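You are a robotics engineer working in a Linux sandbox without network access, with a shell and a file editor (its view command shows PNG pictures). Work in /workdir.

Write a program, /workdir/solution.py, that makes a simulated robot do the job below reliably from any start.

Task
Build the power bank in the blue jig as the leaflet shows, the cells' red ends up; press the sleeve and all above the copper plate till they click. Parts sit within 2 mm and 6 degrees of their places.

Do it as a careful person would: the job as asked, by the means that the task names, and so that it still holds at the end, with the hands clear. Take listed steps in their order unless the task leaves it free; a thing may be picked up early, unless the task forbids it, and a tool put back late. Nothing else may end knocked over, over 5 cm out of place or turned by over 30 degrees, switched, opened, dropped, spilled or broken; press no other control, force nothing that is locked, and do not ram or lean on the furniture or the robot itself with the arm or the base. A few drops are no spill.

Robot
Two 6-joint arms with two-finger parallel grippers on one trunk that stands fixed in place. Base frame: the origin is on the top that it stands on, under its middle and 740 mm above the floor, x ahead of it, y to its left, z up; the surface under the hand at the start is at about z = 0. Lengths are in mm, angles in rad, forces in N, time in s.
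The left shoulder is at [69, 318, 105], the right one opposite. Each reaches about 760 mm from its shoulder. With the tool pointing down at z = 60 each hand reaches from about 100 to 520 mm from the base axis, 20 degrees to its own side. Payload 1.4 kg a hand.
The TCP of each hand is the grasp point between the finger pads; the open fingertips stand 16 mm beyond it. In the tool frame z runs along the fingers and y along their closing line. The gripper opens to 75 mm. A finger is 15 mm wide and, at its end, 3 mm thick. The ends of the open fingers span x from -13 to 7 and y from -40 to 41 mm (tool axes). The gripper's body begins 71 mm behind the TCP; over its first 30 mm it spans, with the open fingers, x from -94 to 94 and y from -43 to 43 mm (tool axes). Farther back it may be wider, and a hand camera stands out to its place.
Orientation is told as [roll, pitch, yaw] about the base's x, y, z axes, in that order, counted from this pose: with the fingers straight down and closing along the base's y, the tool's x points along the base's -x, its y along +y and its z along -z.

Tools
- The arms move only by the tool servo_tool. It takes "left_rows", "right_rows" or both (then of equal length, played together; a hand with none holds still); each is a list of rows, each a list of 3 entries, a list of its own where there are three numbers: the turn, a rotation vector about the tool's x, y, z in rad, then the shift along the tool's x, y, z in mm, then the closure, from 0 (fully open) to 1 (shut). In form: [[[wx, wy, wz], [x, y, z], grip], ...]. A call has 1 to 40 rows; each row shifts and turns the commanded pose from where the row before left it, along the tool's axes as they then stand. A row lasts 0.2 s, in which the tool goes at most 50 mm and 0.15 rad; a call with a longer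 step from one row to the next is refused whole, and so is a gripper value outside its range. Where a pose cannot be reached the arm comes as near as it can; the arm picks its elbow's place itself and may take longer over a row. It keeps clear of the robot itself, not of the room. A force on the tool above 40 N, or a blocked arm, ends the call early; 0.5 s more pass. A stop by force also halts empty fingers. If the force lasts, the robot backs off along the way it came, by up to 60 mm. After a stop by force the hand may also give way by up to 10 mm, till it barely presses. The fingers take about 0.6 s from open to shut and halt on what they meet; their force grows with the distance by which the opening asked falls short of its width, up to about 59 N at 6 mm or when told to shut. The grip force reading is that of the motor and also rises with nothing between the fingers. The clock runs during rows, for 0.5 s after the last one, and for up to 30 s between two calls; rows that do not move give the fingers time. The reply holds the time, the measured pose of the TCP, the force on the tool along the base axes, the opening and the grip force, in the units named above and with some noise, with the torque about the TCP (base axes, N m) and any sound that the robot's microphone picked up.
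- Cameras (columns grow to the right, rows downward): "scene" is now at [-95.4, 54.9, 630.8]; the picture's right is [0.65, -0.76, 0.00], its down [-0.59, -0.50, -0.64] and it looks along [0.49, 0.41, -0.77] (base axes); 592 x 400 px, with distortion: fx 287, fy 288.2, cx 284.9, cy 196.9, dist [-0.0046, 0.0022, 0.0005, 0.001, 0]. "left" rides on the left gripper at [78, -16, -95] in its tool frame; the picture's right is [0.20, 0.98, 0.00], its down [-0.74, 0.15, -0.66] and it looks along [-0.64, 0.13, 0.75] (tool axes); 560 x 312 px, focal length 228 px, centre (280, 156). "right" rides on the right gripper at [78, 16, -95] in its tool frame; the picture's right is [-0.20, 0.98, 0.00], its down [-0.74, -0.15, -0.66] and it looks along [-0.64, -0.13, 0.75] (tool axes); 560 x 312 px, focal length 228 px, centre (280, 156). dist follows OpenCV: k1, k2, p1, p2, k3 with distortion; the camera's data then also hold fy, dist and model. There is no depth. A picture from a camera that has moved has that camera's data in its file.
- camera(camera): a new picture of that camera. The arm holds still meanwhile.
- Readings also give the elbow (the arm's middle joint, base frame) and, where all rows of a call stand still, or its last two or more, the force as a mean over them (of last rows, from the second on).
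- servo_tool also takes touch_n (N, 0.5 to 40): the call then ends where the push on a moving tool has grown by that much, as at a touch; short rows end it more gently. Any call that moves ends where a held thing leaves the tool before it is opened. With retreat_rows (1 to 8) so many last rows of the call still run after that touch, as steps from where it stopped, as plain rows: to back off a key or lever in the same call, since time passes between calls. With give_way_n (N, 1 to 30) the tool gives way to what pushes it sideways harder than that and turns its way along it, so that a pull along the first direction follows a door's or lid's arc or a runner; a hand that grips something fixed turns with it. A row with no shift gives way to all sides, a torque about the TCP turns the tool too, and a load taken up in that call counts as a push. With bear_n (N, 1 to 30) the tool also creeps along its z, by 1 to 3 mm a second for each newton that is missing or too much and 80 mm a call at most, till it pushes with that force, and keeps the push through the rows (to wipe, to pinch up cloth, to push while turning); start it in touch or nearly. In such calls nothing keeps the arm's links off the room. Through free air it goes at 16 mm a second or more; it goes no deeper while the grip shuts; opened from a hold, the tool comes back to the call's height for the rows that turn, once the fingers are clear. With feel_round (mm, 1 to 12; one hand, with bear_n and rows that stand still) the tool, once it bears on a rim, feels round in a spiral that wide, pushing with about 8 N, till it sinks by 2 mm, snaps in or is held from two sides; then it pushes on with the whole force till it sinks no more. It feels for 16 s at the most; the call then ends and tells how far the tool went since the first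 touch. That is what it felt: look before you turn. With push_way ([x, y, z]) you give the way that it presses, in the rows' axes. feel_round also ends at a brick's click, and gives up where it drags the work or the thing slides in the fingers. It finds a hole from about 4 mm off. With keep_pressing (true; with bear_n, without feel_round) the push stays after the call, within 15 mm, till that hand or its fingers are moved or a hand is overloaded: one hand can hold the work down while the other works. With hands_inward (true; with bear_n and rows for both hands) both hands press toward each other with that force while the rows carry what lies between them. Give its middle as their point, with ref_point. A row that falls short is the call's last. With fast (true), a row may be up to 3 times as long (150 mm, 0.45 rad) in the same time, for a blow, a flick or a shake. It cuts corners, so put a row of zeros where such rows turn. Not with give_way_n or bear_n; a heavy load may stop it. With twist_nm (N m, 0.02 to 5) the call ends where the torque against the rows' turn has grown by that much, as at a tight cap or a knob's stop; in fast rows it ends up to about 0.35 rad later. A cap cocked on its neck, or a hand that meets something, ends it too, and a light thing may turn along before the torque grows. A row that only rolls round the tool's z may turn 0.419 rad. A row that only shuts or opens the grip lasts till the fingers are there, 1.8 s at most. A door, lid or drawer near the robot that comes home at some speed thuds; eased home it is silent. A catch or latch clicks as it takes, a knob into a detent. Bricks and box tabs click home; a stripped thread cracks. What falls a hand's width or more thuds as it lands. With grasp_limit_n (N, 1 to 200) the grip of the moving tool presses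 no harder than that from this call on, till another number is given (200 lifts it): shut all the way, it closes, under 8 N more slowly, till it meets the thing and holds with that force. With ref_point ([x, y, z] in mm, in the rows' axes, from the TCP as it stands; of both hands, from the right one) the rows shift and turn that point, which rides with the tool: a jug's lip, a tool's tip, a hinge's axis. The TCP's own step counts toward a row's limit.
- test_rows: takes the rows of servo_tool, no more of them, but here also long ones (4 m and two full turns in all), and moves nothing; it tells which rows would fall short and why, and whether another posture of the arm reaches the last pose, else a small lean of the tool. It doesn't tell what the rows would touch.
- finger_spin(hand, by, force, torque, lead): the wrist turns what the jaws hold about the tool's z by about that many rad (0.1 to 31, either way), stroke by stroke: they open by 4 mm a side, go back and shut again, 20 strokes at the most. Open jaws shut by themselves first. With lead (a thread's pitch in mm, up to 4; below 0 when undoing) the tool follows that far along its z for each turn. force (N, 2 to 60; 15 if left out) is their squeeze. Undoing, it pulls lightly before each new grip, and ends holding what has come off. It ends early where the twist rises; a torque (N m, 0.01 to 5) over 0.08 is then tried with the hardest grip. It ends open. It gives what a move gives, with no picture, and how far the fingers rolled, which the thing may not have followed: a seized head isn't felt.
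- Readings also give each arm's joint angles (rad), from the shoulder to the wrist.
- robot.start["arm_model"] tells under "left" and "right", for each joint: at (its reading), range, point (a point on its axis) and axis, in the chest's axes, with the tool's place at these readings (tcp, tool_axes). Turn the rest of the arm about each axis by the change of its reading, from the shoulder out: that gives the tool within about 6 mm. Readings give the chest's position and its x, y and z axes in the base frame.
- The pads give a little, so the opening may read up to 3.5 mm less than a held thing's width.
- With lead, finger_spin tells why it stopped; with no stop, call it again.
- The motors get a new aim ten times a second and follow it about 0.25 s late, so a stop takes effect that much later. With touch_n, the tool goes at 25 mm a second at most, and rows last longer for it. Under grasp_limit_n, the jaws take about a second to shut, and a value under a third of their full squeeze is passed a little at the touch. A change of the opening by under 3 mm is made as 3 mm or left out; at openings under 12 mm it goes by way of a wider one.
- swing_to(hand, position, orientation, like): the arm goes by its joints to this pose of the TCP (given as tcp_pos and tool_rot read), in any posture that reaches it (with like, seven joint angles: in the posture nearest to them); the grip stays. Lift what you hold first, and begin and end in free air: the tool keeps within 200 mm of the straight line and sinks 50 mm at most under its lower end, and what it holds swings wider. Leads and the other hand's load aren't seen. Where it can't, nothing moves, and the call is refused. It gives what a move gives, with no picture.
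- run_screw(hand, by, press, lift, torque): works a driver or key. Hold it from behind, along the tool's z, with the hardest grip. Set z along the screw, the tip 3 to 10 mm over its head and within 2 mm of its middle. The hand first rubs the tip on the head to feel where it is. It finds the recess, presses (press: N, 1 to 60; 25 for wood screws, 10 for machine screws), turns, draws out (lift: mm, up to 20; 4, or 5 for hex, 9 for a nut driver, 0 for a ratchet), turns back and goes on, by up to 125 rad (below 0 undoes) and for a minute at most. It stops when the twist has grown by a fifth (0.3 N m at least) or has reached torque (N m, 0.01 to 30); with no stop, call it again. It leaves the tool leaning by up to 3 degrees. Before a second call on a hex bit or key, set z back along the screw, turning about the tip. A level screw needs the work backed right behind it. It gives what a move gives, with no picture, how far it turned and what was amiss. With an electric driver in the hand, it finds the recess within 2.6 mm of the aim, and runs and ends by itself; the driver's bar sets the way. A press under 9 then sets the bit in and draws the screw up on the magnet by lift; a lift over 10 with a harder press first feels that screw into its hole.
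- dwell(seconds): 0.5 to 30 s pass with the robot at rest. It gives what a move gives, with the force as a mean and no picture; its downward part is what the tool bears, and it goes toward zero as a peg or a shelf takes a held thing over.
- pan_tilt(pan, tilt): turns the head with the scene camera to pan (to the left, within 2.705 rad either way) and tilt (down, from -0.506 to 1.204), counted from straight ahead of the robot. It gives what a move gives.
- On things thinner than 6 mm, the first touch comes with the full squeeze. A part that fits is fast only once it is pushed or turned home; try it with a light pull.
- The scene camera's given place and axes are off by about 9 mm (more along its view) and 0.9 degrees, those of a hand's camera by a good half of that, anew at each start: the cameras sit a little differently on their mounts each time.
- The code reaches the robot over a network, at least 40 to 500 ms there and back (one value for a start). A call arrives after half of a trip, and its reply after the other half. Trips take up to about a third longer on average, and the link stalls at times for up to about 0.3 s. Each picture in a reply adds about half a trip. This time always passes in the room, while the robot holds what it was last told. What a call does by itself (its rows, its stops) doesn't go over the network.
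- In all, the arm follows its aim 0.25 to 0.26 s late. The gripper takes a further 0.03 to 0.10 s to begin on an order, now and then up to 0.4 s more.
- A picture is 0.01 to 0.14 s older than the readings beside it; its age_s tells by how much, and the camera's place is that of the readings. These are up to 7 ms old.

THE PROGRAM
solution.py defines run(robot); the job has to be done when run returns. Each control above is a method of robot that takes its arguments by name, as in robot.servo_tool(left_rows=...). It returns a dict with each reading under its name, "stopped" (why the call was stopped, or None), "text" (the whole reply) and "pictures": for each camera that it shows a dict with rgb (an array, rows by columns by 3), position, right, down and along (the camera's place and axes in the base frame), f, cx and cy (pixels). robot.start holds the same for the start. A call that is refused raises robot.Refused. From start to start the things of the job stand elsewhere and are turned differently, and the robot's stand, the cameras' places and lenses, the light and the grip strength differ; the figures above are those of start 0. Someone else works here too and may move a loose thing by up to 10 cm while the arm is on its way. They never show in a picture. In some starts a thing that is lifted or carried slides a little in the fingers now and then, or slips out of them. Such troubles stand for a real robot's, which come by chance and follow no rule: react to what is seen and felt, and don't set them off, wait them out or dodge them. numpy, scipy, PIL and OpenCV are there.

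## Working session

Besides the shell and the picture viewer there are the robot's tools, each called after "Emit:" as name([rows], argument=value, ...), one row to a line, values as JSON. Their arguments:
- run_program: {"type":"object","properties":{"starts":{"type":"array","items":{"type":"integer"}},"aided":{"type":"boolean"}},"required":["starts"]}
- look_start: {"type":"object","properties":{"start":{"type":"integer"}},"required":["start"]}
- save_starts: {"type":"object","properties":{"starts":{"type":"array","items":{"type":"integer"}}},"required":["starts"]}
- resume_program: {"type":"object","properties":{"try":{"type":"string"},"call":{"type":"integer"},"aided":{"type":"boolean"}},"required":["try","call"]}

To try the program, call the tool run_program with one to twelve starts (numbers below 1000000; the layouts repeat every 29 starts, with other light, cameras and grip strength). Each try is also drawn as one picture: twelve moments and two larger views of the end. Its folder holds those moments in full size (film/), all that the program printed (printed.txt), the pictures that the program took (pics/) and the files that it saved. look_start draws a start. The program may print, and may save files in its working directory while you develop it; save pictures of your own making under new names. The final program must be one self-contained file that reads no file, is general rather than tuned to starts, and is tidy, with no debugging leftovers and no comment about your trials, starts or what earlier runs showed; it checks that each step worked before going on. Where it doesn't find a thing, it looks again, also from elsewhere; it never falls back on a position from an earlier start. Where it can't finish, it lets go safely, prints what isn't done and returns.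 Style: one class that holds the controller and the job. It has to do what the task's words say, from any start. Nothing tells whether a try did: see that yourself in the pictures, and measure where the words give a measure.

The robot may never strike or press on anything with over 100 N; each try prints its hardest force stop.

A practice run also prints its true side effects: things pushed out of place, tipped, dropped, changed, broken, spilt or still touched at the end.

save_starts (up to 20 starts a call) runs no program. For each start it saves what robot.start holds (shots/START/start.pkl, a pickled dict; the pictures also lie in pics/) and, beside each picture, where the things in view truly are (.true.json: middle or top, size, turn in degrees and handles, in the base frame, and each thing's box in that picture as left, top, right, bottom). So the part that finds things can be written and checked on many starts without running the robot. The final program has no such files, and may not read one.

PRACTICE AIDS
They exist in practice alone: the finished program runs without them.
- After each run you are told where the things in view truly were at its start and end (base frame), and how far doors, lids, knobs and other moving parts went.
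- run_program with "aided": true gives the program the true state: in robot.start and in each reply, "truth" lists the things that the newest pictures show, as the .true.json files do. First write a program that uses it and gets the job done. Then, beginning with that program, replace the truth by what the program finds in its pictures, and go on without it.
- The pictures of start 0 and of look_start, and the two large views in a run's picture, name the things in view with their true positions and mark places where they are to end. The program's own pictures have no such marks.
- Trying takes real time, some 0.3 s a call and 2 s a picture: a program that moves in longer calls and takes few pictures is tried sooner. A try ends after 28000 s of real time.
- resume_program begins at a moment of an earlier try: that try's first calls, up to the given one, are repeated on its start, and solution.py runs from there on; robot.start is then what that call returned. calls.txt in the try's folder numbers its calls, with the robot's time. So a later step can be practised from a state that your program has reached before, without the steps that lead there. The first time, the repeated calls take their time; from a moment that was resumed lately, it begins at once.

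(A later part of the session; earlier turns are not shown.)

```bash
cd /workdir && wc -l src/*.py && cat src/00_head.py src/05_shapes.py src/08_class.py src/10_arms.py
```

```text
   108 src/00_head.py
   130 src/05_shapes.py
    21 src/08_class.py
   157 src/10_arms.py
   368 src/20_vision.py
   242 src/30_motion.py
   431 src/40_survey.py
   186 src/45_plan.py
   399 src/50_hands.py
    66 src/60_job.py
     3 src/90_run.py
  2111 total
"""Builds the power bank in the blue jig, as its leaflet shows.

The arms' readings are some degrees off, so the program first calibrates each arm on
pictures of the jig. From then on it finds every part by fitting a model of its edges
to the hand camera's picture, and guides part and seat together by the same means.
Lengths are in mm, angles in rad, poses are 4 x 4 matrices in the base frame.
"""
import itertools
from types import SimpleNamespace as Record

import cv2
import numpy as np
from scipy.spatial.transform import Rotation

X, Y, Z = np.eye(3)
DOWN = np.diag([-1.0, 1.0, -1.0])
SIDE = {"left": -1, "right": 1}
JOINT_LOW = np.array([-2.583, -1.535, 0.035, -1.535, 0.035, -2.059])
JOINT_HIGH = np.array([3.019, 2.059, 3.054, 1.535, 3.106, 2.059])
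LINKS = np.array([[20, 0, 0], [0, 0, 264], [-60, 0, 245], [0, 0, 74], [0, 0, 0], [44, 0, 166.35]])
# An arm's errors: six joint offsets, four joints' sag under the hand, the whole arm's shift,
# the camera's turn and the camera's shift.
ERRORS = 19
ERROR_MEAN = np.r_[np.zeros(6), np.radians([0.12, 0, 0.5, 0.5]), np.zeros(9)]
ERROR_SPREAD = np.r_[np.radians([1.5, 1.5, 1.5, 3, 2.5, 2.5, 0.1, 0.1, 0.15, 0.25]), 13, 10, 8,
                     np.radians([0.5] * 3), 5, 5, 5]
JOINT_PLAY = np.radians([0.11, 0.08, 0.08, 0.1, 0.1, 0.1])
PARK = np.array([0, -0.45, 1.05, 1.3, 1.57, 0])
CRUISE = 80  # above every loose thing
FRICTION = np.radians(0.2)  # by which a joint trails its command
STIFFNESS = np.array([80, 80, 80, 10, 10, 10]) * 1000  # N mm to the rad


def turn(vector):
    return cv2.Rodrigues(np.asarray(vector, float))[0]


def turn_of(matrix):
    return Rotation.from_matrix(matrix[:3, :3]).as_rotvec()


def pose(place=(0, 0, 0), axes=np.eye(3)):
    matrix = np.eye(4)
    matrix[:3, :3], matrix[:3, 3] = axes, place
    return matrix


def flat(x, y, z=0.0, yaw=0.0):
    return pose((x, y, z), turn(Z * yaw))


def raised(matrix, height):
    return pose(Z * height) @ matrix


def inverse(matrix):
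    return pose(-matrix[:3, :3].T @ matrix[:3, 3], matrix[:3, :3].T)


def carry(matrix, points):
    return np.asarray(points) @ matrix[:3, :3].T + matrix[:3, 3]


def nudge(matrix, twist):
    """Turns a pose about its own origin by twist[:3] and shifts it by twist[3:]."""
    return pose(matrix[:3, 3] + twist[3:], turn(twist[:3]) @ matrix[:3, :3])


def gap(first, second):
    """The twist that nudges the first pose onto the second."""
    return np.r_[turn_of(second[:3, :3] @ first[:3, :3].T), second[:3, 3] - first[:3, 3]]


def yaw_of(matrix):
    return np.arctan2(matrix[1, 0], matrix[0, 0])


def wrap(angle, period=2 * np.pi):
    return (angle + period / 2) % period - period / 2


def norm(vectors):
    return np.sqrt(np.einsum("...i,...i", vectors, vectors, dtype=float))


def unit(vectors):
    return vectors / (norm(vectors)[..., None] + 1e-12)


def spread(tilt, yaw, across, height):
    """Covariance of a twist, from standard deviations in degrees and mm."""
    return np.diag(np.r_[np.radians([tilt, tilt, yaw]), across, across, height] ** 2)


def block(colour, length, width, low, high, x=0.0, y=0.0, corner=0.0, kind="solid"):
    """One layer of a shape: a rounded rectangle that is solid, a hole or only a mark."""
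    return Record(colour=colour, length=length, width=width, low=low, high=high, x=x, y=y,
                  corner=corner, kind=kind)


def disc(colour, diameter, low, high, x=0.0, y=0.0, kind="solid"):
    return block(colour, diameter, diameter, low, high, x, y, diameter / 2, kind)


def mirrored(x, y):
    return sorted({(a * x, b * y) for a in (-1, 1) for b in (-1, 1)})


# Colours as ranges of log(red / green), log(blue / green) and log brightness against the table.
COLOURS = {
    "blue": ((-0.75, -0.13), (0.10, 0.60), (-1.5, 0.7)),
    "print": ((-0.60, -0.06), (0.04, 0.45), (-1.5, 0.7)),
    "orange": ((0.42, 1.30), (-1.30, -0.33), (-1.5, 0.6)),
    "copper": ((0.31, 1.00), (-0.90, -0.28), (-1.2, 0.6)),
    "green": ((-1.80, -0.22), (-0.65, -0.08), (-1.6, 0.5)),
    "red": ((0.45, 1.80), (-0.25, 0.25), (-2.2, 0.5)),
    "cyan": ((-1.20, -0.20), (-0.02, 0.30), (-0.6, 1.0)),
    "glass": ((-1.10, 0.15), (-0.15, 0.40), (-3.0, 0.1)),
    "black": ((-0.15, 0.22), (-0.22, 0.20), (-3.0, -0.55)),
    "grey": ((-0.05, 0.07), (-0.07, 0.08), (-1.4, 0.6)),
    "white": ((-0.08, 0.15), (-0.18, 0.08), (0.25, 1.5)),
    "steel": ((-0.12, 0.20), (-0.22, 0.12), (-0.8, 1.5)),
    "yellow": ((-0.05, 0.35), (-1.20, -0.25), (-0.6, 1.5)),
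    "slate": ((-0.12, 0.10), (-0.12, 0.15), (-2.0, -0.1)),
    "wood": ((0.10, 0.32), (-0.48, -0.18), (-1.0, 0.6)),
    "paper": ((0.0, 0.14), (-0.18, 0.0), (0.15, 1.5)),
    "glint": ((-0.30, 0.20), (-0.60, 0.25), (0.22, 3.0)),
    "finger": ((-0.20, 0.35), (-0.30, 0.20), (-3.0, -0.40)),
}
# The least tint, the sum of the first two, of colours that differ from the mat by little else.
TINTS = {"grey": -0.035, "paper": -0.05, "white": -0.075, "glint": -0.085}
COLOUR_TABLE = np.array([ranges + ((TINTS.get(name, -9), 9),) for name, ranges in COLOURS.items()], np.float32)
NEUTRAL = ("black", "grey", "white", "glint")
GRID = 4  # cells of a height map to the mm
SPACING = 1.6  # between the samples of an edge
SURE = 0.5  # the proof that settles a thing
LEAFLET_LEAN = 0.52
BLEED = 0.25  # pixels by which blur may swell or shrink an outline
EDGE = 0.07  # the contrast at which an edge counts by half

# A finger's sections from the tip up: z, front x, back x, inner and outer y from the pad's plane.
FINGER = np.array([[16, 7, -4.9, 0, 2.8], [-10.5, 6.9, -28.2, 0.7, 7.6], [-42, 7, -57.3, 3, 20.6],
                   [-60, 7.5, -90, 3.5, 24], [-71, 8, -94, 3.5, 24]])
HEEL = (-94, -46)  # back x and z of a finger's carriage
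TIP = np.array([1.0, 0, 17])  # midway between the fingertips
# Balls that cover the rest of the hand: centre in the tool frame and radius.
PALM = np.array([(x, y, -88, 20) for x in (-74, -42, -10) for y in (-42, -14, 14, 42)]
                + [(78, -14, -95, 19), (78, 14, -95, 19), (40, 0, -110, 22), (0, 0, -120, 25),
                   (-44, 0, -125, 40), (-44, 0, -166, 42)])

# Each shape stands on z = 0 with its length along x.
SHAPES = {
    "jig": [block("blue", 134.5, 78.0, 0, 10.5, corner=5.0)]
    + [block("blue", 16.0, 4.4, 10.5, 13.5, x, y) for x, y in mirrored(47.1, 31.2)]
    + [block("blue", 4.4, 16.0, 10.5, 13.5, x, y) for x, y in mirrored(53.1, 25.1)]
    + [disc("steel", 5.4, 11.7, 11.7, x, y, "mark") for x, y in mirrored(62.2, 33.2)],
    "bottom cap": [block("orange", 100, 56, 0, 6.0, corner=3.8),
                   block("orange", 90.0, 46.0, 2.3, 6.0, kind="hole")]
    + [block("orange", 2.2, 47.0, 6.0, 10.2, x, y) for x, y in mirrored(46.1, 0)]
    + [block("orange", 28.0, 2.2, 6.0, 10.2, x, y) for x, y in mirrored(31.0, 24.1)],
    "spring plate": [block("white", 89.0, 45.0, 0, 1.0, corner=2)]
    + [disc("steel", 11.0, 1.5, 1.5, x, y, "mark") for x, y in mirrored(10.8, 10.8) + mirrored(32.4, 10.8)],
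    "cell frame": [block("black", 89.0, 45.3, 0, 38.0, corner=1.3)]
    + [disc("black", 19.1, 0, 38.0, x, y, "hole") for x, y in mirrored(10.8, 10.8) + mirrored(32.4, 10.8)]
    + [disc("black", 4.8, 38.0, 74, x, y) for x, y in mirrored(21.6, 0)],
    "cell": [disc("green", 17.8, 0, 65), disc("red", 13.7, 65, 65, kind="mark"),
             disc("steel", 8.0, 65, 65, kind="mark")],
    "sleeve": [block("grey", 100, 56, 0, 62.0, corner=3.9), block("grey", 94.4, 50.4, 62.0, 65.0),
               block("grey", 90.5, 46.5, 0, 65.0, kind="hole")],
    "copper plate": [block("copper", 88.7, 44.7, 0, 1.3, corner=1), block("black", 24.0, 19.9, 1.3, 7.0)]
    + [disc("copper", 5.5, 0, 1.3, x, y, "hole") for x, y in mirrored(21.6, 0)]
    + [disc("steel", 6.9, 1.3, 1.3, x, y, "mark") for x, y in mirrored(32.4, 10.8)]
    + [block("black", 5.4, 20.0, 1.3, 7.0, x, y) for x, y in mirrored(37.8, 0)]
    + [block("black", 2.3, 20.0, 1.3, 9.0, x, y) for x, y in mirrored(42.0, 0)]
    + [block("black", 8.0, 2.3, 1.3, 9.0, x, y) for x, y in mirrored(32.1, 21.5)],
    "board": [block("print", 80, 40, 0, 1.6, corner=2)]
    + [block("steel", size + wall, size + wall, 1.6, 4.0, x, y, kind=kind)
       for size, x, y in ((21.3, -25.1, 0), (14.3, 5.1, 8.1), (11.3, 11.1, -10.0))
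       for wall, kind in ((1.7, "solid"), (0, "hole"))]
    + [block("steel", 5.3, 12.8, 1.6, 10.0, 30.7, y) for y in (-8.0, 8.0)]
    + [block("black", 4.0, 11.5, 10.0, 10.0, 30.7, y, kind="mark") for y in (-8.0, 8.0)],
    "top cap": [block("orange", 100, 56, 0, 25.0, corner=3.8),
                disc("orange", 22.0, 23, 25.0, -25.1, 0, "hole"),
                disc("orange", 14.9, 23, 25.0, 5.1, 8.2, "hole"),
                disc("orange", 11.9, 23, 25.0, 11.1, -9.9, "hole"),
                block("orange", 8.1, 31.2, 23, 25.0, 30.8, 0, kind="hole")],
    "port cover": [block("black", 13.0, 35.0, 5.5, 8.0, corner=3.0), block("black", 7.4, 30.4, 0, 5.5)],
    "indicator": [disc("black", 20.0, 0, 12.0), disc("cyan", 15.6, 12.0, 12.0, kind="mark"),
                  disc("glass", 11.2, 12.0, 12.0, kind="mark")],
    "torch": [disc("steel", 13.0, 0, 12.0), disc("yellow", 7.0, 12.0, 12.0, kind="mark")],
    "button": [disc("red", 9.7, 0, 13.6)],
    "rack": [block("wood", 180.0, 88.0, 0, 20.0)]
    + [disc("wood", 20.1, 2, 20.0, x, y, "hole") for x, y in mirrored(23.0, 23.0) + mirrored(69.0, 23.0)],
    "tray": [block("wood", 180.0, 220.0, 0, 8.0)],
    "next tray": [block("wood", 150.0, 220.0, 0, 8.0)],
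    "foot": [block("slate", 70.0, 200.0, 0, 3.0, corner=6.0)]
    + [disc("slate", 6.2, 0, 3.0, x, y, "hole") for x, y in mirrored(20, 50) + mirrored(20, 90)],
    "post": [disc("finger", 84, 0, 400)],
}


def kind_of(turns, level, cues, width, tip, on, seat, entry, click=False):
    """What the job needs to know of a part.

    turns: in how many ways round it fits (0: any); level: the height at which it is kept;
    cues: colour, height and size of the patches that give it away;
    width: across which it is held; tip: the fingertips' height on it;
    on, seat: the part that guides it and its place on that; entry: how deep it is guided."""
    return Record(turns=turns, level=level, cues=cues, width=width, tip=tip, on=on, seat=seat,
                  entry=entry, click=click)


# The parts in the order of the leaflet.
PARTS = {
    "bottom cap": kind_of(2, 0, [("orange", 4, 75)], 56, 1.5, "jig", (0, 0, 12.0), 3.5),
    "spring plate": kind_of(2, 16, [("white", 1, 62)], 45, -1.2, "bottom cap", (0, 0, 2.6), 7.6),
    "cell frame": kind_of(2, 0, [("black", 25, 80)], 45.3, 20, "bottom cap", (0, 0, 3.7), 6.5),
    "cell": kind_of(0, 0, [("red", 65, 9), ("green", 32, 30)], 18.3, 53, "cell frame", (0, 0, 4.0), 34.0),
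    "sleeve": kind_of(2, 0, [("grey", 35, 85)], 56, 40, "bottom cap", (0, 0, 6.0), 4.2, True),
    "copper plate": kind_of(2, 16, [("copper", 1, 50)], 44.7, -1.5, "cell frame", (0, 0, 69.4), 5.6),
    "board": kind_of(1, 16, [("blue", 2, 45)], 40, -2.5, "copper plate", (0, 0, 7.0), 2.4, True),
    "button": kind_of(0, 0, [("red", 7, 12)], 10, 5, "board", (11.1, -10, 1.6), 2.4, True),
    "torch": kind_of(0, 0, [("glint", 12, 10)], 13, 4.5, "board", (5.1, 8.1, 1.6), 2.4, True),
    "indicator": kind_of(0, 0, [("cyan", 12, 9), ("black", 7, 18)], 20, 4.5, "board", (-25.1, 0, 1.6), 2.4, True),
    "top cap": kind_of(1, 0, [("orange", 18, 80)], 56, 9, "sleeve", (0, 0, 62.0), 3.6, True),
    "port cover": kind_of(2, 16, [("black", 7, 22)], 13, 4.3, "top cap", (30.8, 0, 19.5), 5.5, True),
}
HOLES = [(x, y, 0) for x in (-32.4, -10.8, 10.8, 32.4) for y in (10.8, -10.8)]  # of the cell frame
BEARERS = ("jig", "bottom cap", "rack", "tray", "foot")  # on which small parts may lie
GRIP = 55
LIGHT = 2.5  # the force with which a part is rubbed on its seat
RUBS = ((2, 6, 8), (8, 9, 8), (8, 7, 6), (6, 5, 4), (4, 2, 0))  # radii of the turns, call by call
YAW_TRIALS = np.radians([0, 0.6, -0.6, 0, 1.2, -1.2])
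PUSHES = (7, 13, 19, 24, 28, 31, 33, 33)
RAISING = {48: 2, 53: 1, 58: 0, 63: 0, 68: 1}  # tilts from a lying part's axis, and what speaks against them
PLAN_LIMIT = 80


class PowerBank:
    """The controller of both arms and the job that they do."""

    def __init__(self, robot):
        self.robot = robot
        self.chance = np.random.default_rng(0)
        self.models = {name: self.model_of(layers) for name, layers in SHAPES.items()}
        self.skin = self.finger_points()
        self.arms = {name: Record(name=name, base=np.array([60.0, -300 * side, 0]), errors=ERROR_MEAN.copy(),
                                  slot=ERRORS * (side > 0), sag=np.zeros(6), slack=np.zeros(6),
                                  grip=0.0, held=None, last=None, studied=False)
                     for name, side in SIDE.items()}
        self.casts, self.views, self.sightings, self.things, self.walls = {}, [], [], [], []
        self.count, self.jig, self.doubt = 0, None, np.diag(np.tile(ERROR_SPREAD, 2) ** 2)
        self.busy, self.table, self.interest = None, np.zeros((0, 3)), np.zeros(0)
        self.stack, self.failures, self.clicks = [], [], 0
        self.read(robot.start)
        for name, arm in self.arms.items():
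            self.lose_track(arm)
            arm.mount = inverse(arm.told) @ self.view_of(name, robot.start["pictures"][name]).told

    # ------------------------------------------------------------------ arms

    @staticmethod
    def chain(arm, joints):
        """Where an arm's joints are, their axes, and the pose of its tool."""
        side = SIDE[arm.name]
        place, axes, points, ways = np.array([60.0, -300 * side, 105]), np.eye(3), [], []
        for angle, axis, link in zip(joints - (0, 0, 0, 0, np.pi / 2, 0),
                                     (side * Z, Y, Y, Y, side * X, side * Z), LINKS):
            points.append(place)
            ways.append(axes @ axis)
            axes = axes @ turn(axis * angle)
            place = place + axes @ link
        return np.array(points), np.array(ways), pose(place, axes)

    @staticmethod
    def joints_for(arm, tool):
        """The joint angles that put an ideal arm's tool at a pose; None if it is too far."""
        side = SIDE[arm.name]
        wrist = tool[:3, 3] - tool[:3, :3] @ LINKS[5] - (60, -300 * side, 105)
        heading = np.arctan2(wrist[1], wrist[0])
        axes = turn(-Z * heading) @ tool[:3, :3]
        pitch = np.arctan2(axes[0, 2], axes[2, 2]) % (2 * np.pi)
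        out, up = norm(wrist[:2]) - 20 - 74 * np.sin(pitch), wrist[2] - 74 * np.cos(pitch)
        upper, fore = norm(LINKS[1:3])
        cosine = (out ** 2 + up ** 2 - upper ** 2 - fore ** 2) / (2 * upper * fore)
        if abs(cosine) > 1:
            return None
        bend = np.arccos(cosine)
        shoulder = np.arctan2(out, up) - np.arctan2(fore * np.sin(bend), upper + fore * cosine)
        elbow = bend + np.arctan2(60, 245)
        return np.array([side * heading, shoulder, elbow, pitch - shoulder - elbow,
                         np.pi / 2 - side * np.arcsin(axes[1, 2]), side * np.arctan2(axes[1, 0], axes[1, 1])])

    def loads(self, arm, joints):
        """The levers, in dm, with which the hand's weight pulls on the second to fifth joint."""
        points, ways, tool = self.chain(arm, joints)
        return (np.cross(carry(tool, (-19, 0, -100)) - points, -Z) * ways).sum(1)[1:5] / 100

    def errors_at(self, arm, joints):
        return arm.errors[:6] + np.r_[0, arm.errors[6:10] * self.loads(arm, joints), 0]

    def true_chain(self, arm, joints):
        """The joints' places and axes and the tool's pose as they truly are at these readings."""
        points, ways, tool = self.chain(arm, joints + self.errors_at(arm, joints))
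        return points + arm.errors[10:13], ways, pose(arm.errors[10:13]) @ tool

    def tool_at(self, arm, joints):
        return self.true_chain(arm, joints)[2]

    def reach(self, arm, tool, margin=0.05):
        """The readings at which the tool truly has this pose; None beyond the joints' range."""
        true = self.joints_for(arm, pose(-arm.errors[10:13]) @ tool)
        if true is None or (true < JOINT_LOW).any() or (true > JOINT_HIGH).any():
            return None
        joints = true - self.errors_at(arm, true - arm.errors[:6])
        return joints if min((joints - JOINT_LOW).min(), (JOINT_HIGH - joints).min()) > margin else None

    @staticmethod
    def mount_of(arm):
        return nudge(arm.mount, arm.errors[13:])

    def place_view(self, view):
        """Gives a hand camera's view its pose by what is now known of the arm's errors."""
        arm = self.arms[view.camera]
        view.tool = self.tool_at(arm, view.joints)
        view.pose = view.tool @ self.mount_of(arm)

    def levers(self, arm, joints, origin):
        """The twist about an origin that each of the arm's errors gives to what its camera sees."""
        points, ways, tool = self.true_chain(arm, joints)
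        by_joint = np.c_[ways, np.cross(ways, origin - points)]
        axes, eye = tool[:3, :3].T, carry(tool, self.mount_of(arm)[:3, 3])
        return np.vstack([by_joint, by_joint[1:5] * self.loads(arm, joints)[:, None], np.eye(6)[3:],
                          np.c_[axes, np.cross(axes, origin - eye)], np.c_[np.zeros((3, 3)), axes]]).T

    def play_in(self, arm, joints, origin):
        """The covariance of what no calibration explains, as a twist about an origin."""
        levers = self.levers(arm, joints, origin)[:, :6] * JOINT_PLAY
        return levers @ levers.T + spread(0.1, 0.1, 0.3, 0.3)

    def doubt_in(self, view, thing):
        """The covariance of the twist from where a view should show a thing to where it does."""
        arm, origin = self.arms[view.camera], thing.pose[:3, 3]
        slopes, columns = self.levers(arm, view.joints, origin), arm.slot + np.arange(ERRORS)
        if thing.slot:
            slopes, columns = np.c_[slopes, -np.eye(6)[:, 2:]], np.r_[columns, thing.slot + np.arange(4)]
        own = spread(thing.wobble, 0.3, 0.3, 0.1) if thing.slot or thing.free < 1 else spread(thing.wobble, 5 + 4 * thing.wobble, 10 if thing.built else 2.5, thing.loft)
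        return slopes @ self.doubt[np.ix_(columns, columns)] @ slopes.T + self.play_in(arm, view.joints, origin) + own

    def note(self, view, thing, found):
        """Keeps a fit of a thing at rest, or with None of the fingers, for the calibration."""
        doubt = np.linalg.inv(found.weight + np.linalg.inv(spread(30, 100, 100, 100)))
        doubt += spread(max(thing.wobble, 0.2), 0.2, 0.2, 0.2) if thing else spread(0.3, 0.3, 0.3, 0.5)
        if not view.seen:
            self.sightings.append(Record(arm=self.arms[view.camera], joints=view.joints, seen=view.seen))
        view.seen.append(Record(thing=thing, local=inverse(view.pose) @ found.pose, weight=np.linalg.inv(doubt),
                                trust=1.0))

    def equations(self, sighting):
        """One picture's share of the normal equations, with the arm's play in it taken out."""
        arm = sighting.arm
        tool = self.tool_at(arm, sighting.joints)
        camera, levers = tool @ self.mount_of(arm), self.levers(arm, sighting.joints, tool[:3, 3])
        count = len(sighting.seen)
        slopes, misses = np.zeros((count, 6, 6 + ERRORS + 4 * count)), np.zeros((count, 6))
        columns = list(arm.slot + np.arange(ERRORS))
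        for index, seen in enumerate(sighting.seen):
            place, shift = camera @ seen.local, np.eye(6)
            shift[3:, :3] = np.cross(place[:3, 3] - tool[:3, 3], np.eye(3))
            if seen.thing:
                slopes[index, :, :6 + ERRORS] = np.c_[shift, shift @ levers]
                slopes[index, 2:, 6 + ERRORS + 4 * index:][:, :4] = -np.eye(4)
            else:
                slopes[index, :, ERRORS:6 + ERRORS] = shift @ levers[:, -6:]
            misses[index] = gap(place, seen.thing.pose if seen.thing else tool)
            columns += list((seen.thing.slot if seen.thing else 0) + np.arange(4))
        weights = np.array([seen.weight for seen in sighting.seen])
        weighed = slopes.transpose(0, 2, 1) @ weights * np.array([seen.trust for seen in sighting.seen])[:, None, None]
        normal, pull = (weighed @ slopes).sum(0), (weighed @ misses[..., None]).sum(0)[:, 0]
        play = np.linalg.inv(normal[:6, :6] + np.linalg.inv(self.play_in(arm, sighting.joints, tool[:3, 3])))
        for seen, rest, weight in zip(sighting.seen, misses - slopes[..., :6] @ play @ pull[:6], weights):
            seen.misfit = rest @ weight @ rest
        return (np.array(columns), normal[6:, 6:] - normal[6:, :6] @ play @ normal[:6, 6:],
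                pull[6:] - normal[6:, :6] @ play @ pull[:6])

    def calibrate(self, rounds=2):
        """Finds the arms' errors and the things' places that best explain all sightings."""
        for sighting in self.sightings:
            sighting.seen[:] = [seen for seen in sighting.seen if not seen.thing or seen.thing.proof >= 0]
        self.sightings = [sighting for sighting in self.sightings if sighting.seen]
        all_seen = [seen for sighting in self.sightings for seen in sighting.seen]
        things = list({seen.thing.number: seen.thing for seen in all_seen if seen.thing}.values())
        for thing in self.things:
            thing.slot = None
        for index, thing in enumerate(things):
            thing.slot = 2 * ERRORS + 4 * index
        prior = np.r_[ERROR_SPREAD, ERROR_SPREAD, np.ravel([(thing.free / 100, thing.free, thing.free, thing.loft) for thing in things])] ** -2.0
        back = inverse(self.jig.pose)
        for number in range(rounds):
            normal = np.diag(prior)
            pull = prior * np.r_[np.ravel([ERROR_MEAN - arm.errors for arm in self.arms.values()]),
                                 np.ravel([(0, 0, 0, thing.level - thing.pose[2, 3]) for thing in things])]
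            for columns, own_normal, own_pull in map(self.equations, self.sightings):
                np.add.at(normal, np.ix_(columns, columns), own_normal)
                np.add.at(pull, columns, own_pull)
            self.doubt = np.linalg.inv(normal)
            step = self.doubt @ pull
            for arm in self.arms.values():
                arm.errors = arm.errors + step[arm.slot:][:ERRORS]
            for thing in things:
                thing.pose = nudge(thing.pose, np.r_[0, 0, step[thing.slot:][:4]])
            for seen in all_seen if number else []:
                seen.trust = 1 / (1 + seen.misfit / 15)
        for thing in self.stack[1:]:
            thing.pose = self.jig.pose @ back @ thing.pose
```

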